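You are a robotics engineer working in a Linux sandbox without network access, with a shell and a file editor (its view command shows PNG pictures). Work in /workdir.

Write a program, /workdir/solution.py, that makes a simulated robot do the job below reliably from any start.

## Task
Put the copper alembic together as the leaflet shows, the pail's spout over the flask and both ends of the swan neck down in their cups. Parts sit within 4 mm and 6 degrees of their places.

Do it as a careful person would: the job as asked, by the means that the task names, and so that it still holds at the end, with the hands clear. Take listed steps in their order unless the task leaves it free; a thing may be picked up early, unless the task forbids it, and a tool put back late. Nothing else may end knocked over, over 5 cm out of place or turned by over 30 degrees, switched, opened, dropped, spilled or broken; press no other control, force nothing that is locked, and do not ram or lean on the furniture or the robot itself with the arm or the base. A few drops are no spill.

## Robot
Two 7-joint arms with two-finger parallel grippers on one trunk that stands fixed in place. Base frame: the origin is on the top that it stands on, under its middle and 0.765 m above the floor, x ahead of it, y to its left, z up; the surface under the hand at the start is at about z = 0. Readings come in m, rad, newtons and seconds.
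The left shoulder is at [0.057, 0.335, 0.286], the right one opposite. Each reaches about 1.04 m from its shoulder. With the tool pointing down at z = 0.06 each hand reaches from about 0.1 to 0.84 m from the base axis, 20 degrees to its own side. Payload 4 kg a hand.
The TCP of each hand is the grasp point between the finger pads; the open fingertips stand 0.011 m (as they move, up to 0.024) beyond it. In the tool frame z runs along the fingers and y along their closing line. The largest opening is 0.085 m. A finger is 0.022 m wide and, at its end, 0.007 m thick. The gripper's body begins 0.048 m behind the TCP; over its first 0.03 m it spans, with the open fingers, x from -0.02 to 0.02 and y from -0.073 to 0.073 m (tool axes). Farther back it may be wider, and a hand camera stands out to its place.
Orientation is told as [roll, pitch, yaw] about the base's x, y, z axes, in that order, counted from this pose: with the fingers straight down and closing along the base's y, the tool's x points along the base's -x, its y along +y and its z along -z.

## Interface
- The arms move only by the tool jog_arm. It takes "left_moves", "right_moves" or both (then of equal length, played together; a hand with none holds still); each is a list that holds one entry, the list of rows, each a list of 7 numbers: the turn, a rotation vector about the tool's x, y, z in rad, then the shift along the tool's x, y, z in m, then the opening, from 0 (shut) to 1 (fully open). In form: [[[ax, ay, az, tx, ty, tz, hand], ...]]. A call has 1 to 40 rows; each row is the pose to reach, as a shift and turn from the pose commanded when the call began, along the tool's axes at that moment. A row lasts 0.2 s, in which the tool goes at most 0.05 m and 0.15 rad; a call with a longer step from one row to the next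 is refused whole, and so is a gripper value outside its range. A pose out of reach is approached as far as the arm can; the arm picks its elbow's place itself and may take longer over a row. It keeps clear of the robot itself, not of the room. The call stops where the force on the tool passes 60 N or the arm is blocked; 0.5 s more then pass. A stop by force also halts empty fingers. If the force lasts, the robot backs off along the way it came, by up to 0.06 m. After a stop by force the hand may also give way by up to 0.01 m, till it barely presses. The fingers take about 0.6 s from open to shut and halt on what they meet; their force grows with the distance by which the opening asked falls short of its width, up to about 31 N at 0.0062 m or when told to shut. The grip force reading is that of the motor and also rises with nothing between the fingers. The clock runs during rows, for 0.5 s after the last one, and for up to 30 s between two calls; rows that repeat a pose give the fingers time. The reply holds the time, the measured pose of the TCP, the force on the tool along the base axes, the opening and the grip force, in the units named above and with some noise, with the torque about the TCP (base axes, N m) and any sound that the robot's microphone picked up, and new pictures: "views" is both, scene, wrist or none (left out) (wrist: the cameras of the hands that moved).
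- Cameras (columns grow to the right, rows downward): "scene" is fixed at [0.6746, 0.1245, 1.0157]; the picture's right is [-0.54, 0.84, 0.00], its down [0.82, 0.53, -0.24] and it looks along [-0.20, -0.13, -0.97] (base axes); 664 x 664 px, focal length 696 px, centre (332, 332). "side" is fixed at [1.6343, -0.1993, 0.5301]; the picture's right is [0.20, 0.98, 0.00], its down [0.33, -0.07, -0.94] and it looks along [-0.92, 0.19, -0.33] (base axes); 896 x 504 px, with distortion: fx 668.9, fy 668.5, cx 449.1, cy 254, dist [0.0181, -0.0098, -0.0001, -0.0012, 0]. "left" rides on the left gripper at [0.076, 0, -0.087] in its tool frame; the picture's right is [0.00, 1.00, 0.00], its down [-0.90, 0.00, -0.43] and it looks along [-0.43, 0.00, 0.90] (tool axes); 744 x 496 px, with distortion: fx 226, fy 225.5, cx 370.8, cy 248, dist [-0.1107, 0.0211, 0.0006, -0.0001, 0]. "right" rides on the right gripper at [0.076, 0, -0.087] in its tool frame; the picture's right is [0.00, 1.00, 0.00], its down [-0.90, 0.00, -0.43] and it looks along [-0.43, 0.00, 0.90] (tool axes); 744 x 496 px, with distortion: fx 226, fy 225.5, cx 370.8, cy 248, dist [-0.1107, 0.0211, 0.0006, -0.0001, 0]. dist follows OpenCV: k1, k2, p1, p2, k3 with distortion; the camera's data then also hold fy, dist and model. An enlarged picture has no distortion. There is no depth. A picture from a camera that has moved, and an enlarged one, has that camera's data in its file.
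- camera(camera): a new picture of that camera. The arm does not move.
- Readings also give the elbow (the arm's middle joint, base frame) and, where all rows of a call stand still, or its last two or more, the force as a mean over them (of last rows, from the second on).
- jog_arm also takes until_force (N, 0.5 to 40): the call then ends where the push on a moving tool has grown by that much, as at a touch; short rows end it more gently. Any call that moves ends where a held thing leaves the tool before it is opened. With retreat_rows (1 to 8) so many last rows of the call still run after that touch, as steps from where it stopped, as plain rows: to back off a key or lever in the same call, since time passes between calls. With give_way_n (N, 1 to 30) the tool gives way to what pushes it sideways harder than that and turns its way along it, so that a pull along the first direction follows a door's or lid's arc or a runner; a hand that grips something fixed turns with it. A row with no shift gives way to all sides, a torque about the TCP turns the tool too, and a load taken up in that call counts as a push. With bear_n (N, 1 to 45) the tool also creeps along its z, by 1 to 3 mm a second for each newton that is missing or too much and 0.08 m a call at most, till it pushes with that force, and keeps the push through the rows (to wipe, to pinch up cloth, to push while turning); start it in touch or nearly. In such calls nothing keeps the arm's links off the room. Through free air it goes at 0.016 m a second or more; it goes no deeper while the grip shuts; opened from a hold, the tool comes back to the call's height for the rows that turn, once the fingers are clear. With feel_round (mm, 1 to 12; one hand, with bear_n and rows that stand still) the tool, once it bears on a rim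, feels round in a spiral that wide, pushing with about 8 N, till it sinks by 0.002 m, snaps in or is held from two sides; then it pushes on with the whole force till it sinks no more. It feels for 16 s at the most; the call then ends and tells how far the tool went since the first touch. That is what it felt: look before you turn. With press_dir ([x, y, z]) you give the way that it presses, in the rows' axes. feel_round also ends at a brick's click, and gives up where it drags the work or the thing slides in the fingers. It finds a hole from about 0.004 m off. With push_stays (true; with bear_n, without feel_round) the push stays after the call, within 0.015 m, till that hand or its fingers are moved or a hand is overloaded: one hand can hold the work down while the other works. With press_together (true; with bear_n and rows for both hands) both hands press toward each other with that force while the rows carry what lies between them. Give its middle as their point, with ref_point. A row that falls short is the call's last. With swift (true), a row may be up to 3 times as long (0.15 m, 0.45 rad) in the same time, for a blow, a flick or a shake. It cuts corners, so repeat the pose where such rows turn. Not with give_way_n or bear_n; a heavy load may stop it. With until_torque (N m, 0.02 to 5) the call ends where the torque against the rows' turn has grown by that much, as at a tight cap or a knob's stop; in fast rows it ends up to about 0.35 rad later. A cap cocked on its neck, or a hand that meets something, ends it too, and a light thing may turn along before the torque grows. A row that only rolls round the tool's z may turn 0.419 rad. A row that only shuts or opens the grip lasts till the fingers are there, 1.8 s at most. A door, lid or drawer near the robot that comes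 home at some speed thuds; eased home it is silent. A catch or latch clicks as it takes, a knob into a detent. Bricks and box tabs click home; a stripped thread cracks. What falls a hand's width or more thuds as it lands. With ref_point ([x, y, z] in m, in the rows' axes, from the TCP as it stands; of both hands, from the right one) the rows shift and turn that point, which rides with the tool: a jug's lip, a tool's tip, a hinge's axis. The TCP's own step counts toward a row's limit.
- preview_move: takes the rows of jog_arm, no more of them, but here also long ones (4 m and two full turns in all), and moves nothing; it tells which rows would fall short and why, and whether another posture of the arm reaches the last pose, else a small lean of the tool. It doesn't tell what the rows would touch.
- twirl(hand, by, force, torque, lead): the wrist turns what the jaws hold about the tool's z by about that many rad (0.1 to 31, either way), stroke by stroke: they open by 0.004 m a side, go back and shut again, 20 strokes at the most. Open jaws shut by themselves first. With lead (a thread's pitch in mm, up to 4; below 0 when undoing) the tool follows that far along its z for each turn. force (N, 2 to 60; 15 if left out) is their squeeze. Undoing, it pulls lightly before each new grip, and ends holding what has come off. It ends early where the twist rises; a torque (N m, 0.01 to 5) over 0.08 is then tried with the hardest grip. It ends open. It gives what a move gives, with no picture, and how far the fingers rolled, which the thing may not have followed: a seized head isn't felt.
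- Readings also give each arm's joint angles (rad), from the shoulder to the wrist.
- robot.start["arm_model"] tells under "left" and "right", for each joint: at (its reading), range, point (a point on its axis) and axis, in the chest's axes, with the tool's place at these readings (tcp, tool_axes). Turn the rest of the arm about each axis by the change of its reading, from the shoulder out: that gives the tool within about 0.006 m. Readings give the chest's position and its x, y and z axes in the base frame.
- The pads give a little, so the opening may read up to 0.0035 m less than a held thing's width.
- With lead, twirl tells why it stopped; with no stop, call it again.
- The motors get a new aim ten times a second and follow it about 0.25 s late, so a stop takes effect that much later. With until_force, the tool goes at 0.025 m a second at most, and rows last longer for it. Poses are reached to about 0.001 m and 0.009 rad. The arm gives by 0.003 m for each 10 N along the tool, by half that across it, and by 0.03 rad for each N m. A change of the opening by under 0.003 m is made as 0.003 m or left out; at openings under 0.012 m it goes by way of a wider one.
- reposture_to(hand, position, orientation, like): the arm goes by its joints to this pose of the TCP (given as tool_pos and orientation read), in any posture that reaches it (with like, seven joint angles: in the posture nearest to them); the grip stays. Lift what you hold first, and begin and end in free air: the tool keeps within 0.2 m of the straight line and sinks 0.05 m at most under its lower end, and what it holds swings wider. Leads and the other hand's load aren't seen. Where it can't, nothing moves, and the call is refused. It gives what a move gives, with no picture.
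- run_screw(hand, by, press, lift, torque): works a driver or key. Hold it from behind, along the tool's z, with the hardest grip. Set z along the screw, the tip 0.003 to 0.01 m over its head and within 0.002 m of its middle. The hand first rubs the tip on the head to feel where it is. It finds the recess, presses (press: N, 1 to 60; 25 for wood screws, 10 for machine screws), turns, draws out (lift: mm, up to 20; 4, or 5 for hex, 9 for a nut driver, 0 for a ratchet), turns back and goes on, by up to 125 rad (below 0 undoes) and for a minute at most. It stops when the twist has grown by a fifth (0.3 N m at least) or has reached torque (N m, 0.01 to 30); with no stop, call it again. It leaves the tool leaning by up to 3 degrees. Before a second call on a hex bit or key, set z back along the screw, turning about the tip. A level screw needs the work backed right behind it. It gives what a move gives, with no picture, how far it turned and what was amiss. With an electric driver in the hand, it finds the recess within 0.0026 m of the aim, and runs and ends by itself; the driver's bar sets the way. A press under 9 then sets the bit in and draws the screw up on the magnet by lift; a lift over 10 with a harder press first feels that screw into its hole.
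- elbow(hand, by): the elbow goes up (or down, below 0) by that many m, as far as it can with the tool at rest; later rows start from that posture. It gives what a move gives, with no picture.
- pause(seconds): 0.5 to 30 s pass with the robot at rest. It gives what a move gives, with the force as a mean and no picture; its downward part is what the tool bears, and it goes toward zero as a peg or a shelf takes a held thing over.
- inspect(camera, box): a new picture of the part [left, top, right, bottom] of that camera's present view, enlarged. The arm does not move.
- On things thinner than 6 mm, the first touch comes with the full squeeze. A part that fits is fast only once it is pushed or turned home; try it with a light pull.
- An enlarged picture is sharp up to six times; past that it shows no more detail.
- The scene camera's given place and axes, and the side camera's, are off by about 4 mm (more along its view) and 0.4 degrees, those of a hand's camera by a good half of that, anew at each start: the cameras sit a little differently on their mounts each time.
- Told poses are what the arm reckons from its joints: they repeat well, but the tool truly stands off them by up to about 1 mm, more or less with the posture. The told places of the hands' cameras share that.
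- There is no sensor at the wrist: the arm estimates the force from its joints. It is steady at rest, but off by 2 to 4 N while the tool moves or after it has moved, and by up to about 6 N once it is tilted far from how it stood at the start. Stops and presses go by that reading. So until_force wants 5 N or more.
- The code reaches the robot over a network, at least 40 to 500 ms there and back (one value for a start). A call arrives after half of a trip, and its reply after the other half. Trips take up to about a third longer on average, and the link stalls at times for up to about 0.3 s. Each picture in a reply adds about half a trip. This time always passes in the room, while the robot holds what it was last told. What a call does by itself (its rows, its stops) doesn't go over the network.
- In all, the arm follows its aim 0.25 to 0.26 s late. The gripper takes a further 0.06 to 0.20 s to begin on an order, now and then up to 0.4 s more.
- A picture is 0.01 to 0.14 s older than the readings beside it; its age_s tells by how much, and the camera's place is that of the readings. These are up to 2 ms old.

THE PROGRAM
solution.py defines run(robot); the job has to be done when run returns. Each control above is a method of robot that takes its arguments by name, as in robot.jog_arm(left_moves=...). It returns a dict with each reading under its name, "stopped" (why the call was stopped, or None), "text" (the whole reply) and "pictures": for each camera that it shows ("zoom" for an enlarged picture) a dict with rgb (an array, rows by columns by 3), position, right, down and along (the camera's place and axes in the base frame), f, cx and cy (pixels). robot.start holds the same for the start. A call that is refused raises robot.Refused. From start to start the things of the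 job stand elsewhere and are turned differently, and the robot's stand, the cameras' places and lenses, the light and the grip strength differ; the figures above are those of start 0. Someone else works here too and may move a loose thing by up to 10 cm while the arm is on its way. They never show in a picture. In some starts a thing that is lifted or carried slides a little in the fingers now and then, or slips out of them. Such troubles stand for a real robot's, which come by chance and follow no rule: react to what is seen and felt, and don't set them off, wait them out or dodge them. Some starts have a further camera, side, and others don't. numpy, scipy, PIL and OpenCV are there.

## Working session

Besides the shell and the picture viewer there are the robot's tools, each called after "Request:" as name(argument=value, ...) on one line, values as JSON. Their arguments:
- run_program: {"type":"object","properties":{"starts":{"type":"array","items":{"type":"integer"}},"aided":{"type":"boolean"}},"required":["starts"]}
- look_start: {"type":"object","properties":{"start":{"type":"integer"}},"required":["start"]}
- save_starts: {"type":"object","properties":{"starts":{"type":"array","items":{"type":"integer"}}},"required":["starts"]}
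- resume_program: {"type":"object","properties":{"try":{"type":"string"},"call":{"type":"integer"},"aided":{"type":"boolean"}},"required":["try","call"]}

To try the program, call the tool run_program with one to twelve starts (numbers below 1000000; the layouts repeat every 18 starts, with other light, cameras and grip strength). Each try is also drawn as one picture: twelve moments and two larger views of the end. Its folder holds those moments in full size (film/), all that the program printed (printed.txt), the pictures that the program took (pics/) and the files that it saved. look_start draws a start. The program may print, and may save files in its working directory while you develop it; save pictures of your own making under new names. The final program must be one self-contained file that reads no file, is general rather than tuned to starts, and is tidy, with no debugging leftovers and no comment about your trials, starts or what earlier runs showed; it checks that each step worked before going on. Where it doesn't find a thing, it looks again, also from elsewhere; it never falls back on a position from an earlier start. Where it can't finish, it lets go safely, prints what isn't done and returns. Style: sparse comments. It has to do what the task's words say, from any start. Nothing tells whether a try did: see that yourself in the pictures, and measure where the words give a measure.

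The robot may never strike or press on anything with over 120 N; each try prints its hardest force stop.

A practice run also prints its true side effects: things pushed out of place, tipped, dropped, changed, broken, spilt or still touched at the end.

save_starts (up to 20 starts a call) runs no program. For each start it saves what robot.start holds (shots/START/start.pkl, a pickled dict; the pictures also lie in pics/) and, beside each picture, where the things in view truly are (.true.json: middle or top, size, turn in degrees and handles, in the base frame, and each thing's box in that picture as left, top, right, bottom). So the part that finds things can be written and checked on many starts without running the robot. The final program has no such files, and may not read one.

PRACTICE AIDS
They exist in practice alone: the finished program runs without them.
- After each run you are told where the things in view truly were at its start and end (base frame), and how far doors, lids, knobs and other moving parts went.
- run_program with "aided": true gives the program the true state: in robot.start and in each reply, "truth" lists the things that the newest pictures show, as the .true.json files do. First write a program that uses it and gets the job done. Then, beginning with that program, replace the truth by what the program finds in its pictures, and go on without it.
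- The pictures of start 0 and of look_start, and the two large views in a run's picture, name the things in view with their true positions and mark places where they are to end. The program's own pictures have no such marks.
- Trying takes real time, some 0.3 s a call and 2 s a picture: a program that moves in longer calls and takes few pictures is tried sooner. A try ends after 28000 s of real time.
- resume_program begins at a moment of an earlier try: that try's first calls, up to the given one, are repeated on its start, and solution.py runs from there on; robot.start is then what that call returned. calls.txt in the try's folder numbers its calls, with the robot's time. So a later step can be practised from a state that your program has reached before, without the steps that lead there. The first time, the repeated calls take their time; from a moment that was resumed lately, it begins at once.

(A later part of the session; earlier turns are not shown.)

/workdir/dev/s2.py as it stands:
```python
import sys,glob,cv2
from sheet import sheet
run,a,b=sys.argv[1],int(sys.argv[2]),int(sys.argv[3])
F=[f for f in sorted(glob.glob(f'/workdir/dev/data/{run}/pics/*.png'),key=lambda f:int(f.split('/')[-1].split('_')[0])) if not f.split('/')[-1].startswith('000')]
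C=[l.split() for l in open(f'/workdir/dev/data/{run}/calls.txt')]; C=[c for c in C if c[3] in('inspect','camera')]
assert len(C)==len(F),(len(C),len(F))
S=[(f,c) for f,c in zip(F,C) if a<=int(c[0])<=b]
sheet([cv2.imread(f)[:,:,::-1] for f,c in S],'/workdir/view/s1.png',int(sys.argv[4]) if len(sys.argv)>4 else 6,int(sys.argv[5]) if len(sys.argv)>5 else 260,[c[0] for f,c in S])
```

Request:
run_program(starts=[156,157,158,159,160,161,162,163,164,165,170,172])

```text
start 156: the program ran to its end; ended at 1106 s after 465 calls; force stops 0; side effects: none; picture: runs/045_start156/film.png
truly, at the start (base frame, m): alembic stand middle [0.473, 0.058, 0.049], turned 133.0 degrees; spirit burner middle [0.84, 0.02, 0.028], turned -102.0 degrees; onion helmet middle [0.648, -0.061, 0.042], turned 134.0 degrees; iron brazier ring middle [0.674, 0.14, 0.029], turned -69.0 degrees; lavender column middle [0.708, -0.149, 0.038], turned 134.0 degrees; copper boiler middle [0.79, -0.076, 0.052], turned 134.0 degrees; swan neck middle [0.31, 0.247, 0.075], turned 134.0 degrees; brass sieve middle [0.753, 0.06, 0.023], turned -2.0 degrees; cooling coil middle [0.457, 0.333, 0.061], turned -50.0 degrees; cooling pail middle [0.406, 0.475, 0.046], turned 138.0 degrees; blue glass flask middle [0.342, 0.305, 0.036], turned 96.0 degrees; flower bunch middle [0.606, -0.35, 0.254], turned 45.0 degrees; alembic part tray middle [0.379, 0.355, 0.043], turned 134.0 degrees; flower jug middle [0.633, -0.352, 0.101], turned -5.0 degrees; teapot lid middle [0.711, -0.689, 0.146], turned 45.0 degrees
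truly, at the end (base frame, m): alembic stand middle [0.473, 0.058, 0.049], turned 133.0 degrees; spirit burner middle [0.519, 0.008, 0.038], turned -29.0 degrees; onion helmet middle [0.519, 0.008, 0.229], turned 155.0 degrees; iron brazier ring middle [0.519, 0.008, 0.047], turned -46.0 degrees; lavender column middle [0.519, 0.008, 0.175], turned 177.0 degrees; copper boiler middle [0.519, 0.008, 0.111], turned 160.0 degrees; swan neck middle [0.481, 0.048, 0.251], turned 134.0 degrees; brass sieve middle [0.519, 0.008, 0.148], turned 10.0 degrees; cooling coil middle [0.442, 0.09, 0.147], turned 133.0 degrees; cooling pail middle [0.431, 0.102, 0.13], turned 133.0 degrees; blue glass flask middle [0.402, 0.133, 0.046], turned 29.0 degrees; flower bunch middle [0.606, -0.35, 0.254], turned 45.0 degrees; alembic leaflet middle [0.291, -0.113, 0.133], turned 125.0 degrees; alembic part tray middle [0.379, 0.355, 0.043], turned 134.0 degrees
Setback: the right arm did not arrive (stopped in row 12 (right hand): the held thing left the tool; the commanded pose is now the measured one).
The alembic is put together.

start 157: the program ran to its end; ended at 648 s after 327 calls; force stops 0; side effects: none; picture: runs/045_start157/film.png
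truly, at the start (base frame, m): alembic stand middle [0.486, 0.072, 0.049], turned 135.0 degrees; spirit burner middle [0.867, -0.009, 0.028], turned 134.0 degrees; onion helmet middle [0.643, -0.057, 0.042], turned 134.0 degrees; iron brazier ring middle [0.787, 0.067, 0.037], turned 134.0 degrees; lavender column middle [0.703, -0.145, 0.038], turned 134.0 degrees; copper boiler middle [0.786, -0.073, 0.052], turned 134.0 degrees; swan neck middle [0.31, 0.247, 0.075], turned 134.0 degrees; brass sieve middle [0.719, 0.175, 0.015], turned -87.0 degrees; cooling coil middle [0.483, 0.339, 0.061], turned 145.0 degrees; cooling pail middle [0.419, 0.427, 0.046], turned -155.0 degrees; blue glass flask middle [0.325, 0.366, 0.036], turned -166.0 degrees; flower bunch middle [0.606, -0.35, 0.254], turned 45.0 degrees; alembic part tray middle [0.379, 0.355, 0.043], turned 134.0 degrees; flower jug middle [0.633, -0.352, 0.101], turned -5.0 degrees; teapot lid middle [0.711, -0.69, 0.146], turned 45.0 degrees
truly, at the end (base frame, m): alembic stand middle [0.486, 0.072, 0.049], turned 135.0 degrees; spirit burner middle [0.534, 0.024, 0.038], turned 74.0 degrees; onion helmet middle [0.535, 0.024, 0.229], turned 153.0 degrees; iron brazier ring middle [0.534, 0.024, 0.047], turned 136.0 degrees; lavender column middle [0.535, 0.024, 0.175], turned 179.0 degrees; copper boiler middle [0.534, 0.025, 0.111], turned -164.0 degrees; swan neck middle [0.495, 0.063, 0.251], turned 135.0 degrees; brass sieve middle [0.534, 0.024, 0.148], turned -83.0 degrees; cooling coil middle [0.455, 0.102, 0.147], turned 134.0 degrees; cooling pail middle [0.443, 0.114, 0.13], turned 135.0 degrees; blue glass flask middle [0.413, 0.144, 0.046], turned -136.0 degrees; flower bunch middle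 [0.606, -0.35, 0.254], turned 45.0 degrees; alembic part tray middle [0.379, 0.355, 0.043], turned 134.0 degrees; alembic leaflet middle [0.328, -0.061, 0.133], turned 134.0 degrees
The alembic is put together.

start 158: the program ran to its end; ended at 670 s after 327 calls; force stops 0; side effects: none; picture: runs/045_start158/film.png
truly, at the start (base frame, m): alembic stand middle [0.472, -0.087, 0.049], turned 138.0 degrees; spirit burner middle [0.867, -0.15, 0.028], turned 134.0 degrees; onion helmet middle [0.643, -0.199, 0.042], turned 134.0 degrees; iron brazier ring middle [0.622, -0.043, 0.029], turned -67.0 degrees; lavender column middle [0.703, -0.286, 0.038], turned 134.0 degrees; copper boiler middle [0.786, -0.214, 0.052], turned 134.0 degrees; swan neck middle [0.3, 0.092, 0.075], turned 136.0 degrees; brass sieve middle [0.701, 0.046, 0.015], turned -105.0 degrees; cooling coil middle [0.375, 0.124, 0.061], turned -70.0 degrees; cooling pail middle [0.437, 0.24, 0.046], turned 111.0 degrees; blue glass flask middle [0.294, 0.254, 0.036], turned 17.0 degrees; alembic leaflet middle [0.305, -0.239, 0.133], turned 128.0 degrees; alembic part tray middle [0.366, 0.203, 0.043], turned 136.0 degrees; flower bunch middle [0.606, -0.491, 0.254], turned 45.0 degrees; flower jug middle [0.633, -0.493, 0.101], turned -5.0 degrees; alembic part tray middle [0.76, -0.183, 0.007], turned 134.0 degrees
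truly, at the end (base frame, m): alembic stand middle [0.472, -0.087, 0.049], turned 138.0 degrees; spirit burner middle [0.524, -0.133, 0.038], turned 166.0 degrees; onion helmet middle [0.524, -0.131, 0.229], turned 137.0 degrees; iron brazier ring middle [0.523, -0.132, 0.047], turned -103.0 degrees; lavender column middle [0.523, -0.131, 0.175], turned 122.0 degrees; copper boiler middle [0.523, -0.131, 0.111], turned 136.0 degrees; swan neck middle [0.482, -0.095, 0.251], turned 139.0 degrees; brass sieve middle [0.523, -0.132, 0.148], turned -103.0 degrees; cooling coil middle [0.44, -0.059, 0.147], turned 133.0 degrees; cooling pail middle [0.428, -0.047, 0.13], turned 138.0 degrees; blue glass flask middle [0.397, -0.019, 0.046], turned 79.0 degrees; alembic leaflet middle [0.305, -0.239, 0.133], turned 128.0 degrees; flower bunch middle [0.606, -0.491, 0.254], turned 45.0 degrees; alembic part tray middle [0.366, 0.203, 0.043], turned 136.0 degrees
truly, parts that move: giftbox right inner wall turns from 90 (shut) to 0 (open) degrees: 0 at the start, 0 to 0 on the way, 0 at the end; giftbox right back ear turns from 90 (shut) to 0 (open) degrees: 0 at the start, 0 to 0 on the way, 0 at the end
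The alembic is put together.

start 159: the program ran to its end; ended at 624 s after 299 calls; force stops 0; side effects: none; picture: runs/045_start159/film.png
truly, at the start (base frame, m): alembic stand middle [0.482, -0.069, 0.049], turned 137.0 degrees; spirit burner middle [0.636, -0.057, 0.02], turned 82.0 degrees; onion helmet middle [0.643, -0.198, 0.042], turned 134.0 degrees; iron brazier ring middle [0.703, 0.018, 0.029], turned -150.0 degrees; lavender column middle [0.704, -0.286, 0.038], turned 134.0 degrees; copper boiler middle [0.786, -0.214, 0.052], turned 134.0 degrees; swan neck middle [0.31, 0.105, 0.075], turned 134.0 degrees; brass sieve middle [0.715, -0.129, 0.023], turned 134.0 degrees; cooling coil middle [0.395, 0.142, 0.061], turned -36.0 degrees; cooling pail middle [0.445, 0.278, 0.046], turned 143.0 degrees; blue glass flask middle [0.294, 0.264, 0.036], turned -99.0 degrees; alembic leaflet middle [0.31, -0.253, 0.133], turned 142.0 degrees; alembic part tray middle [0.379, 0.214, 0.043], turned 134.0 degrees; flower bunch middle [0.606, -0.491, 0.254], turned 45.0 degrees; flower jug middle [0.633, -0.493, 0.101], turned -5.0 degrees
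truly, at the end (base frame, m): alembic stand middle [0.482, -0.069, 0.049], turned 137.0 degrees; spirit burner middle [0.532, -0.116, 0.038], turned 84.0 degrees; onion helmet middle [0.532, -0.115, 0.229], turned 136.0 degrees; iron brazier ring middle [0.532, -0.116, 0.047], turned -162.0 degrees; lavender column middle [0.531, -0.115, 0.175], turned 121.0 degrees; copper boiler middle [0.532, -0.115, 0.111], turned 136.0 degrees; swan neck middle [0.49, -0.077, 0.251], turned 138.0 degrees; brass sieve middle [0.532, -0.115, 0.148], turned 136.0 degrees; cooling coil middle [0.449, -0.04, 0.147], turned 138.0 degrees; cooling pail middle [0.438, -0.029, 0.13], turned 138.0 degrees; blue glass flask middle [0.407, 0.0, 0.046], turned -22.0 degrees; alembic leaflet middle [0.31, -0.253, 0.133], turned 142.0 degrees; flower bunch middle [0.606, -0.491, 0.254], turned 45.0 degrees; alembic part tray middle [0.379, 0.214, 0.043], turned 134.0 degrees
The alembic is put together.

start 160: the program ran to its end; ended at 627 s after 319 calls; force stops 0; side effects: none; picture: runs/045_start160/film.png
truly, at the start (base frame, m): alembic stand middle [0.499, -0.049, 0.049], turned 134.0 degrees; spirit burner middle [0.733, 0.055, 0.02], turned -178.0 degrees; onion helmet middle [0.678, -0.163, 0.042], turned 134.0 degrees; iron brazier ring middle [0.88, -0.085, 0.037], turned -124.0 degrees; lavender column middle [0.754, -0.257, 0.038], turned 67.0 degrees; copper boiler middle [0.821, -0.179, 0.052], turned 134.0 degrees; swan neck middle [0.345, 0.141, 0.075], turned 134.0 degrees; brass sieve middle [0.656, -0.007, 0.015], turned -57.0 degrees; cooling coil middle [0.44, 0.185, 0.061], turned -137.0 degrees; cooling pail middle [0.429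, 0.345, 0.046], turned -107.0 degrees; blue glass flask middle [0.334, 0.264, 0.036], turned 110.0 degrees; alembic part tray middle [0.414, 0.249, 0.043], turned 134.0 degrees; flower bunch middle [0.641, -0.456, 0.254], turned 45.0 degrees; flower jug middle [0.668, -0.458, 0.101], turned -5.0 degrees; teapot lid middle [0.746, -0.796, 0.146], turned 45.0 degrees; teapot middle [0.751, -0.791, 0.074], turned 41.0 degrees
truly, at the end (base frame, m): alembic stand middle [0.499, -0.049, 0.049], turned 134.0 degrees; spirit burner middle [0.547, -0.097, 0.038], turned -179.0 degrees; onion helmet middle [0.549, -0.097, 0.229], turned 133.0 degrees; iron brazier ring middle [0.547, -0.097, 0.047], turned -166.0 degrees; lavender column middle [0.548, -0.097, 0.175], turned 66.0 degrees; copper boiler middle [0.548, -0.097, 0.111], turned 148.0 degrees; swan neck middle [0.509, -0.057, 0.251], turned 135.0 degrees; brass sieve middle [0.547, -0.097, 0.148], turned -58.0 degrees; cooling coil middle [0.469, -0.018, 0.147], turned 137.0 degrees; cooling pail middle [0.458, -0.006, 0.13], turned 134.0 degrees; blue glass flask middle [0.428, 0.025, 0.046], turned 109.0 degrees; alembic leaflet middle [0.359, -0.21, 0.133], turned 133.0 degrees; alembic part tray middle [0.414, 0.249, 0.043], turned 134.0 degrees; flower bunch middle [0.641, -0.456, 0.254], turned 45.0 degrees
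The alembic is put together.

start 161: the program ran to its end; ended at 632 s after 303 calls; force stops 0; side effects: none; picture: runs/045_start161/film.png
truly, at the start (base frame, m): alembic stand middle [0.453, -0.036, 0.049], turned 132.0 degrees; spirit burner middle [0.832, -0.115, 0.028], turned 134.0 degrees; onion helmet middle [0.608, -0.163, 0.042], turned 134.0 degrees; iron brazier ring middle [0.716, -0.053, 0.037], turned -25.0 degrees; lavender column middle [0.668, -0.251, 0.038], turned 134.0 degrees; copper boiler middle [0.75, -0.179, 0.052], turned 134.0 degrees; swan neck middle [0.261, 0.128, 0.075], turned 134.0 degrees; brass sieve middle [0.7, 0.077, 0.015], turned 13.0 degrees; cooling coil middle [0.406, 0.226, 0.061], turned -40.0 degrees; cooling pail middle [0.316, 0.341, 0.046], turned 131.0 degrees; blue glass flask middle [0.444, 0.286, 0.036], turned -1.0 degrees; alembic leaflet middle [0.258, -0.225, 0.133], turned 139.0 degrees; alembic part tray middle [0.33, 0.237, 0.043], turned 134.0 degrees; flower bunch middle [0.57, -0.456, 0.254], turned 45.0 degrees; alembic part tray middle [0.725, -0.148, 0.007], turned 134.0 degrees; flower jug middle [0.598, -0.458, 0.101], turned -5.0 degrees
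truly, at the end (base frame, m): alembic stand middle [0.453, -0.036, 0.049], turned 132.0 degrees; spirit burner middle [0.499, -0.087, 0.038], turned 161.0 degrees; onion helmet middle [0.5, -0.086, 0.229], turned 132.0 degrees; iron brazier ring middle [0.5, -0.086, 0.047], turned -48.0 degrees; lavender column middle [0.5, -0.087, 0.175], turned 116.0 degrees; copper boiler middle [0.5, -0.086, 0.111], turned 131.0 degrees; swan neck middle [0.461, -0.045, 0.251], turned 133.0 degrees; brass sieve middle [0.499, -0.086, 0.148], turned 11.0 degrees; cooling coil middle [0.424, -0.005, 0.147], turned 132.0 degrees; cooling pail middle [0.413, 0.008, 0.13], turned 132.0 degrees; blue glass flask middle [0.385, 0.039, 0.046], turned 11.0 degrees; alembic leaflet middle [0.258, -0.225, 0.133], turned 139.0 degrees; flower bunch middle [0.57, -0.456, 0.254], turned 45.0 degrees; alembic part tray middle [0.33, 0.237, 0.043], turned 134.0 degrees
The alembic is put together.

start 162: the program ran to its end; ended at 806 s after 381 calls; force stops 0; side effects: none; picture: runs/045_start162/film.png
truly, at the start (base frame, m): alembic stand middle [0.459, -0.029, 0.049], turned 134.0 degrees; spirit burner middle [0.832, -0.115, 0.028], turned 134.0 degrees; onion helmet middle [0.608, -0.163, 0.042], turned 134.0 degrees; iron brazier ring middle [0.607, 0.017, 0.029], turned -163.0 degrees; lavender column middle [0.668, -0.251, 0.038], turned 134.0 degrees; copper boiler middle [0.75, -0.179, 0.052], turned 134.0 degrees; swan neck middle [0.274, 0.141, 0.075], turned 134.0 degrees; brass sieve middle [0.702, 0.076, 0.015], turned -84.0 degrees; cooling coil middle [0.338, 0.187, 0.061], turned 111.0 degrees; cooling pail middle [0.418, 0.312,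 0.046], turned 152.0 degrees; blue glass flask middle [0.292, 0.291, 0.036], turned -31.0 degrees; alembic leaflet middle [0.279, -0.218, 0.133], turned 137.0 degrees; alembic part tray middle [0.344, 0.249, 0.043], turned 134.0 degrees; flower bunch middle [0.57, -0.456, 0.254], turned 45.0 degrees; flower jug middle [0.598, -0.458, 0.101], turned -5.0 degrees; alembic part tray middle [0.725, -0.148, 0.007], turned 134.0 degrees
truly, at the end (base frame, m): alembic stand middle [0.459, -0.029, 0.049], turned 134.0 degrees; spirit burner middle [0.506, -0.078, 0.038], turned 163.0 degrees; onion helmet middle [0.508, -0.077, 0.229], turned 135.0 degrees; iron brazier ring middle [0.507, -0.078, 0.047], turned -167.0 degrees; lavender column middle [0.507, -0.077, 0.175], turned 103.0 degrees; copper boiler middle [0.507, -0.078, 0.111], turned 134.0 degrees; swan neck middle [0.469, -0.037, 0.251], turned 135.0 degrees; brass sieve middle [0.507, -0.078, 0.148], turned -83.0 degrees; cooling coil middle [0.43, 0.002, 0.147], turned 132.0 degrees; cooling pail middle [0.418, 0.014, 0.13], turned 134.0 degrees; blue glass flask middle [0.389, 0.045, 0.046], turned 43.0 degrees; alembic leaflet middle [0.279, -0.218, 0.133], turned 137.0 degrees; flower bunch middle [0.57, -0.456, 0.254], turned 45.0 degrees; alembic part tray middle [0.344, 0.249, 0.043], turned 134.0 degrees
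Setback: the right arm did not arrive (stopped in row 9 (right hand): the held thing left the tool; the commanded pose is now the measured one).
The alembic is put together.

start 163: the program ran to its end; ended at 858 s after 392 calls; force stops 0; side effects: none; picture: runs/045_start163/film.png
truly, at the start (base frame, m): alembic stand middle [0.49, -0.068, 0.049], turned 139.0 degrees; spirit burner middle [0.867, -0.15, 0.028], turned 134.0 degrees; onion helmet middle [0.643, -0.198, 0.042], turned 134.0 degrees; iron brazier ring middle [0.787, -0.074, 0.037], turned 134.0 degrees; lavender column middle [0.721, -0.298, 0.038], turned 71.0 degrees; copper boiler middle [0.786, -0.214, 0.052], turned 134.0 degrees; swan neck middle [0.31, 0.105, 0.075], turned 134.0 degrees; brass sieve middle [0.686, -0.016, 0.015], turned 9.0 degrees; cooling coil middle [0.299, 0.223, 0.061], turned -84.0 degrees; cooling pail middle [0.449, 0.303, 0.046], turned -45.0 degrees; blue glass flask middle [0.465, 0.202, 0.036], turned -150.0 degrees; alembic part tray middle [0.379, 0.214, 0.043], turned 134.0 degrees; alembic leaflet middle [0.292, -0.255, 0.133], turned 117.0 degrees; flower bunch middle [0.606, -0.491, 0.254], turned 45.0 degrees; flower jug middle [0.633, -0.493, 0.101], turned -5.0 degrees
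truly, at the end (base frame, m): alembic stand middle [0.49, -0.068, 0.049], turned 139.0 degrees; spirit burner middle [0.542, -0.113, 0.038], turned 122.0 degrees; onion helmet middle [0.543, -0.111, 0.229], turned 138.0 degrees; iron brazier ring middle [0.542, -0.112, 0.047], turned 138.0 degrees; lavender column middle [0.543, -0.112, 0.175], turned 60.0 degrees; copper boiler middle [0.543, -0.111, 0.111], turned 138.0 degrees; swan neck middle [0.499, -0.076, 0.251], turned 141.0 degrees; brass sieve middle [0.542, -0.111, 0.148], turned -2.0 degrees; cooling coil middle [0.456, -0.041, 0.147], turned 139.0 degrees; cooling pail middle [0.445, -0.029, 0.13], turned 139.0 degrees; blue glass flask middle [0.414, -0.001, 0.046], turned 120.0 degrees; alembic leaflet middle [0.292, -0.255, 0.133], turned 117.0 degrees; flower bunch middle [0.606, -0.491, 0.254], turned 45.0 degrees; alembic part tray middle [0.379, 0.214, 0.043], turned 134.0 degrees
Setback: the flask is not where it was.
The alembic is put together.

start 164: the program ran to its end; ended at 1713 s after 698 calls; force stops 0; side effects: none; picture: runs/045_start164/film.png
truly, at the start (base frame, m): alembic stand middle [0.44, -0.042, 0.049], turned 135.0 degrees; spirit burner middle [0.749, -0.055, 0.028], turned -175.0 degrees; onion helmet middle [0.623, -0.156, 0.042], turned 133.0 degrees; iron brazier ring middle [0.707, 0.053, 0.029], turned -149.0 degrees; lavender column middle [0.682, -0.244, 0.038], turned 133.0 degrees; copper boiler middle [0.765, -0.174, 0.052], turned 133.0 degrees; swan neck middle [0.276, 0.139, 0.075], turned 134.0 degrees; brass sieve middle [0.591, -0.039, 0.015], turned 126.0 degrees; cooling coil middle [0.283, 0.308, 0.061], turned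 -32.0 degrees; cooling pail middle [0.454, 0.257, 0.046], turned 147.0 degrees; blue glass flask middle [0.358, 0.218, 0.036], turned 154.0 degrees; alembic leaflet middle [0.271, -0.212, 0.133], turned 139.0 degrees; alembic part tray middle [0.345, 0.247, 0.043], turned 134.0 degrees; flower bunch middle [0.57, -0.456, 0.254], turned 45.0 degrees; flower jug middle [0.598, -0.458, 0.101], turned -5.0 degrees; alembic part tray middle [0.74, -0.142, 0.007], turned 133.0 degrees
truly, at the end (base frame, m): alembic stand middle [0.44, -0.042, 0.049], turned 135.0 degrees; spirit burner middle [0.488, -0.09, 0.038], turned -160.0 degrees; onion helmet middle [0.488, -0.089, 0.229], turned 137.0 degrees; iron brazier ring middle [0.488, -0.09, 0.047], turned -165.0 degrees; lavender column middle [0.488, -0.089, 0.175], turned 132.0 degrees; copper boiler middle [0.488, -0.09, 0.111], turned 138.0 degrees; swan neck middle [0.448, -0.05, 0.251], turned 136.0 degrees; brass sieve middle [0.488, -0.09, 0.148], turned 125.0 degrees; cooling coil middle [0.407, -0.012, 0.147], turned 136.0 degrees; cooling pail middle [0.398, 0.001, 0.13], turned 132.0 degrees; blue glass flask middle [0.367, 0.03, 0.046], turned 153.0 degrees; alembic leaflet middle [0.271, -0.212, 0.133], turned 139.0 degrees; flower bunch middle [0.57, -0.456, 0.254], turned 45.0 degrees; alembic part tray middle [0.345, 0.247, 0.043], turned 134.0 degrees
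Setback: the right arm did not arrive (stopped in row 14 (right hand): the held thing left the tool; the commanded pose is now the measured one).
Setback: the right arm did not arrive (stopped in row 6 (right hand): the held thing left the tool; the commanded pose is now the measured one).
Setback: the right arm did not arrive (stopped in row 11 (right hand): the held thing left the tool; the commanded pose is now the measured one).
Setback: there is no room to handle the burner.
Setback: the left arm did not arrive (stopped in row 10 (left hand): the held thing left the tool; the commanded pose is now the measured one).
The alembic is put together.

start 165: the program ran to its end; ended at 657 s after 320 calls; force stops 0; side effects: none; picture: runs/045_start165/film.png
truly, at the start (base frame, m): alembic stand middle [0.44, -0.04, 0.049], turned 135.0 degrees; spirit burner middle [0.839, -0.104, 0.028], turned 135.0 degrees; onion helmet middle [0.617, -0.159, 0.042], turned 135.0 degrees; iron brazier ring middle [0.7, 0.096, 0.029], turned -83.0 degrees; lavender column middle [0.679, -0.244, 0.038], turned 135.0 degrees; copper boiler middle [0.759, -0.17, 0.052], turned 135.0 degrees; swan neck middle [0.274, 0.141, 0.075], turned 134.0 degrees; brass sieve middle [0.627, 0.0, 0.015], turned 15.0 degrees; cooling coil middle [0.346, 0.141, 0.061], turned 45.0 degrees; cooling pail middle [0.394, 0.279, 0.046], turned -45.0 degrees; blue glass flask middle [0.31, 0.329, 0.036], turned 115.0 degrees; alembic leaflet middle [0.296, -0.17, 0.133], turned 134.0 degrees; alembic part tray middle [0.344, 0.249, 0.043], turned 134.0 degrees; flower bunch middle [0.57, -0.456, 0.254], turned 45.0 degrees; flower jug middle [0.598, -0.458, 0.101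], turned -5.0 degrees; alembic part tray middle [0.733, -0.14, 0.007], turned 135.0 degrees
truly, at the end (base frame, m): alembic stand middle [0.44, -0.04, 0.049], turned 135.0 degrees; spirit burner middle [0.488, -0.088, 0.038], turned 120.0 degrees; onion helmet middle [0.488, -0.088, 0.229], turned 136.0 degrees; iron brazier ring middle [0.488, -0.088, 0.047], turned -105.0 degrees; lavender column middle [0.488, -0.088, 0.175], turned -179.0 degrees; copper boiler middle [0.488, -0.088, 0.111], turned 137.0 degrees; swan neck middle [0.449, -0.048, 0.251], turned 134.0 degrees; brass sieve middle [0.489, -0.088, 0.148], turned -15.0 degrees; cooling coil middle [0.41, -0.008, 0.147], turned 135.0 degrees; cooling pail middle [0.398, 0.003, 0.13], turned 135.0 degrees; blue glass flask middle [0.367, 0.033, 0.046], turned -36.0 degrees; alembic leaflet middle [0.296, -0.17, 0.133], turned 134.0 degrees; flower bunch middle [0.57, -0.456, 0.254], turned 45.0 degrees; alembic part tray middle [0.344, 0.249, 0.043], turned 134.0 degrees
The alembic is put together.

start 170: the program ran to its end; ended at 614 s after 302 calls; force stops 0; side effects: none; picture: runs/045_start170/film.png
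truly, at the start (base frame, m): alembic stand middle [0.503, -0.052, 0.049], turned 131.0 degrees; spirit burner middle [0.649, -0.023, 0.02], turned 142.0 degrees; onion helmet middle [0.687, -0.161, 0.042], turned 134.0 degrees; iron brazier ring middle [0.831, -0.036, 0.037], turned 134.0 degrees; lavender column middle [0.748, -0.248, 0.038], turned 134.0 degrees; copper boiler middle [0.83, -0.176, 0.052], turned 134.0 degrees; swan neck middle [0.336, 0.139, 0.075], turned 134.0 degrees; brass sieve middle [0.748, -0.078, 0.023], turned 55.0 degrees; cooling coil middle [0.466, 0.216, 0.061], turned 137.0 degrees; cooling pail middle [0.405, 0.359, 0.046], turned 178.0 degrees; blue glass flask middle [0.317, 0.256, 0.036], turned -29.0 degrees; flower bunch middle [0.641, -0.456, 0.254], turned 45.0 degrees; alembic leaflet middle [0.306, -0.209, 0.133], turned 125.0 degrees; alembic part tray middle [0.405, 0.248, 0.043], turned 134.0 degrees; flower jug middle [0.668, -0.458, 0.101], turned -5.0 degrees; alembic part tray middle [0.804, -0.145, 0.007], turned 134.0 degrees
truly, at the end (base frame, m): alembic stand middle [0.503, -0.052, 0.049], turned 131.0 degrees; spirit burner middle [0.548, -0.103, 0.038], turned 138.0 degrees; onion helmet middle [0.549, -0.104, 0.229], turned 130.0 degrees; iron brazier ring middle [0.549, -0.103, 0.047], turned 131.0 degrees; lavender column middle [0.549, -0.103, 0.175], turned 130.0 degrees; copper boiler middle [0.548, -0.103, 0.111], turned 145.0 degrees; swan neck middle [0.511, -0.062, 0.251], turned 131.0 degrees; brass sieve middle [0.547, -0.102, 0.148], turned 51.0 degrees; cooling coil middle [0.475, -0.019, 0.147], turned 129.0 degrees; cooling pail middle [0.464, -0.007, 0.13], turned 131.0 degrees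; blue glass flask middle [0.436, 0.025, 0.046], turned 27.0 degrees; alembic leaflet middle [0.306, -0.209, 0.133], turned 125.0 degrees; alembic part tray middle [0.405, 0.248, 0.043], turned 134.0 degrees; flower bunch middle [0.641, -0.456, 0.254], turned 45.0 degrees
The alembic is put together.

start 172: the program ran to its end; ended at 877 s after 398 calls; force stops 0; side effects: none; picture: runs/045_start172/film.png
truly, at the start (base frame, m): alembic stand middle [0.511, -0.04, 0.049], turned 135.0 degrees; spirit burner middle [0.675, 0.021, 0.02], turned -97.0 degrees; onion helmet middle [0.679, -0.151, 0.042], turned 134.0 degrees; iron brazier ring middle [0.822, -0.026, 0.037], turned 134.0 degrees; lavender column middle [0.74, -0.238, 0.038], turned 134.0 degrees; copper boiler middle [0.821, -0.166, 0.052], turned 134.0 degrees; swan neck middle [0.345, 0.141, 0.075], turned 134.0 degrees; brass sieve middle [0.873, -0.093, 0.023], turned -38.0 degrees; cooling coil middle [0.329, 0.286, 0.061], turned -68.0 degrees; cooling pail middle [0.444, 0.345, 0.046], turned -96.0 degrees; blue glass flask middle [0.397, 0.158, 0.036], turned -2.0 degrees; alembic leaflet middle [0.344, -0.194, 0.133], turned 138.0 degrees; alembic part tray middle [0.414, 0.249, 0.043], turned 134.0 degrees; flower bunch middle [0.641, -0.456, 0.254], turned 45.0 degrees; flower jug middle [0.668, -0.458, 0.101], turned -5.0 degrees
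truly, at the end (base frame, m): alembic stand middle [0.511, -0.04, 0.049], turned 135.0 degrees; spirit burner middle [0.559, -0.088, 0.038], turned -103.0 degrees; onion helmet middle [0.561, -0.087, 0.229], turned 134.0 degrees; iron brazier ring middle [0.559, -0.088, 0.047], turned -163.0 degrees; lavender column middle [0.561, -0.088, 0.175], turned 104.0 degrees; copper boiler middle [0.56, -0.088, 0.111], turned 147.0 degrees; swan neck middle [0.52, -0.048, 0.251], turned 136.0 degrees; brass sieve middle [0.56, -0.088, 0.148], turned 97.0 degrees; cooling coil middle [0.48, -0.009, 0.147], turned 134.0 degrees; cooling pail middle [0.468, 0.003, 0.13], turned 135.0 degrees; blue glass flask middle [0.439, 0.032, 0.046], turned 58.0 degrees; alembic leaflet middle [0.344, -0.194, 0.133], turned 138.0 degrees; alembic part tray middle [0.414, 0.249, 0.043], turned 134.0 degrees; flower bunch middle [0.641, -0.456, 0.254], turned 45.0 degrees
Setback: the burner is not where it was.
The alembic is put together.
```

```bash
cd /workdir; cp -al runs/045_* dev/data/; cp -r src dev/src_045; cat > dev/end045.py <<'EOF'
import numpy as np, cv2
# stand(x,y,yaw) burner helmet brazier column boiler neck sieve coil pail flask (x,y) ; turns of brazier neck coil pail
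D={156:((473,58,133),(519,8),(519,8),(519,8),(519,8),(519,8),(481,48),(519,8),(442,90),(431,102),(402,133),(-46,134,133,133)),
157:((486,72,135),(534,24),(535,24),(534,24),(535,24),(534,25),(495,63),(534,24),(455,102),(443,114),(413,144),(136,135,134,135)),
158:((472,-87,138),(524,-133),(524,-131),(523,-132),(523,-131),(523,-131),(482,-95),(523,-132),(440,-59),(428,-47),(397,-19),(-103,139,133,138)),
159:((482,-69,137),(532,-116),(532,-115),(532,-116),(531,-115),(532,-115),(490,-77),(532,-115),(449,-40),(438,-29),(407,0),(-162,138,138,138)),
160:((499,-49,134),(547,-97),(549,-97),(547,-97),(548,-97),(548,-97),(509,-57),(547,-97),(469,-18),(458,-6),(428,25),(-166,135,137,134)),
161:((453,-36,132),(499,-87),(500,-86),(500,-86),(500,-87),(500,-86),(461,-45),(499,-86),(424,-5),(413,8),(385,39),(-48,133,132,132)),
162:((459,-29,134),(506,-78),(508,-77),(507,-78),(507,-77),(507,-78),(469,-37),(507,-78),(430,2),(418,14),(389,45),(-167,135,132,134)),
163:((490,-68,139),(542,-113),(543,-111),(542,-112),(543,-112),(543,-111),(499,-76),(542,-111),(456,-41),(445,-29),(414,-1),(138,141,139,139)),
164:((440,-42,135),(488,-90),(488,-89),(488,-90),(488,-89),(488,-90),(448,-50),(488,-90),(407,-12),(398,1),(367,30),(-165,136,136,132)),
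165:((440,-40,135),(488,-88),(488,-88),(488,-88),(488,-88),(488,-88),(449,-48),(489,-88),(410,-8),(398,3),(367,33),(-105,134,135,135)),
170:((503,-52,131),(548,-103),(549,-104),(549,-103),(549,-103),(548,-103),(511,-62),(547,-102),(475,-19),(464,-7),(436,25),(131,131,129,131)),
172:((511,-40,135),(559,-88),(561,-87),(559,-88),(561,-88),(560,-88),(520,-48),(560,-88),(480,-9),(468,3),(439,32),(-163,136,134,135))}
N='burner helmet brazier column boiler neck sieve coil pail flask'.split(); A=np.array([-68,-68,-68,-68,-68,-12,-68,44,60,102])
for k,(s,*P,T) in D.items():
    a=np.radians(s[2]); e=np.linalg.norm(np.array(P)-s[:2]-np.outer(A,[np.cos(a),np.sin(a)]),axis=1)
    t=np.array(T)-s[2]; t[0]=(t[0]+30)%60-30
    print(k,'worst',N[e.argmax()],e.max().round(1),'mm; turns brazier/neck/coil/pail',t)
ims=[]
for k in D:
    im=cv2.imread(f'/workdir/runs/045_start{k}/film/'+sorted(__import__('os').listdir(f'/workdir/runs/045_start{k}/film'))[-1]); im=cv2.resize(im,(400,400),interpolation=cv2.INTER_AREA); cv2.putText(im,str(k),(5,390),0,0.8,(0,255,0),2); ims.append(im)
cv2.imwrite('/workdir/view/s1.png',np.vstack([np.hstack(ims[i:i+4]) for i in (0,4,8)]))
EOF
python dev/end045.py; md5sum solution.py runs/045_start156/solution.py
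```

```text
156 worst flask 1.5 mm; turns brazier/neck/coil/pail [1 1 0 0]
157 worst coil 1.1 mm; turns brazier/neck/coil/pail [ 1  0 -1  0]
158 worst helmet 2.1 mm; turns brazier/neck/coil/pail [-1  1 -5  0]
159 worst coil 1.3 mm; turns brazier/neck/coil/pail [1 1 1 1]
160 worst helmet 2.9 mm; turns brazier/neck/coil/pail [0 1 3 0]
161 worst coil 1.8 mm; turns brazier/neck/coil/pail [0 1 0 0]
162 worst helmet 2.0 mm; turns brazier/neck/coil/pail [-1  1 -2  0]
163 worst helmet 2.3 mm; turns brazier/neck/coil/pail [-1  2  0  0]
164 worst coil 2.2 mm; turns brazier/neck/coil/pail [ 0  1  1 -3]
165 worst coil 1.4 mm; turns brazier/neck/coil/pail [ 0 -1  0  0]
170 worst helmet 1.5 mm; turns brazier/neck/coil/pail [ 0  0 -2  0]
172 worst helmet 2.2 mm; turns brazier/neck/coil/pail [ 2  1 -1  0]
b3eb1353001373dad589b7af129e0421  solution.py
b3eb1353001373dad589b7af129e0421  runs/045_start156/solution.py
```

View /workdir/view/s1.png

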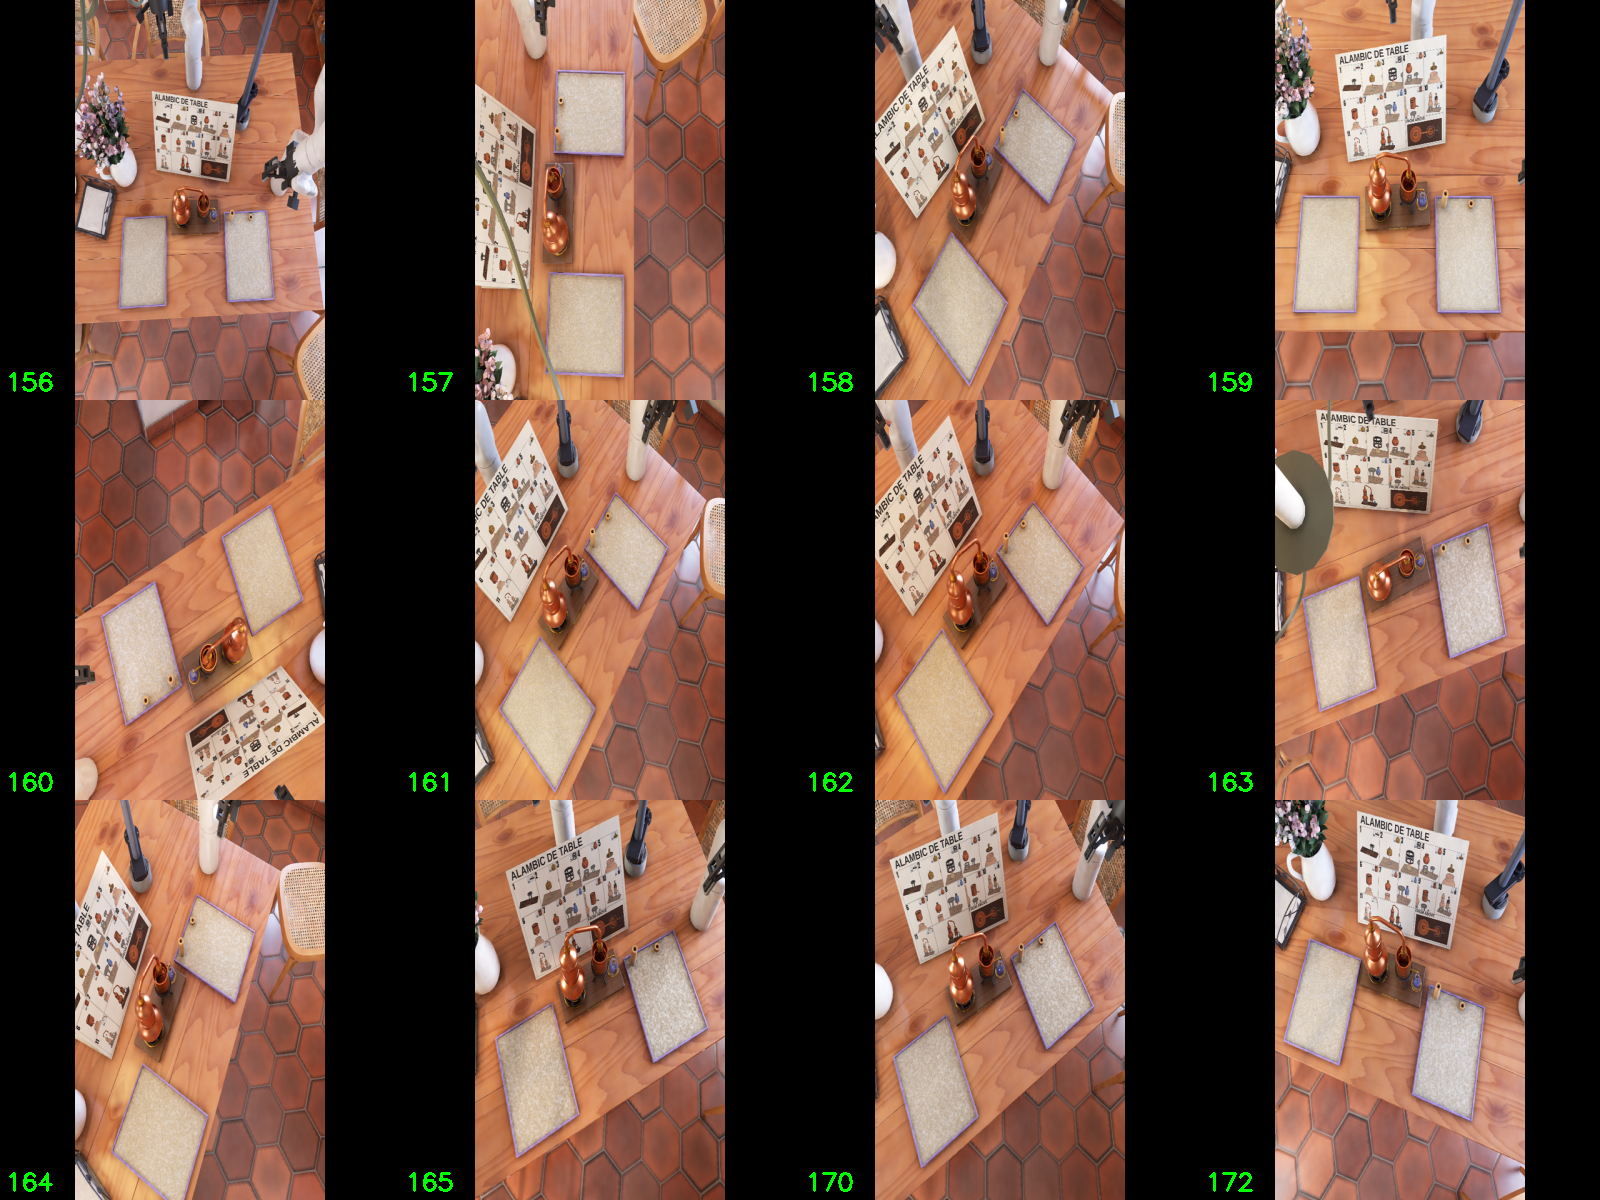

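```bash
cd /workdir/dev; python s2.py 045_start164 60 700 12 130; cd ..; md5sum solution.py; grep -nE "open\(|pickle|truth|imwrite|start [0-9]" solution.py | head
```

```text
b3eb1353001373dad589b7af129e0421  solution.py
```

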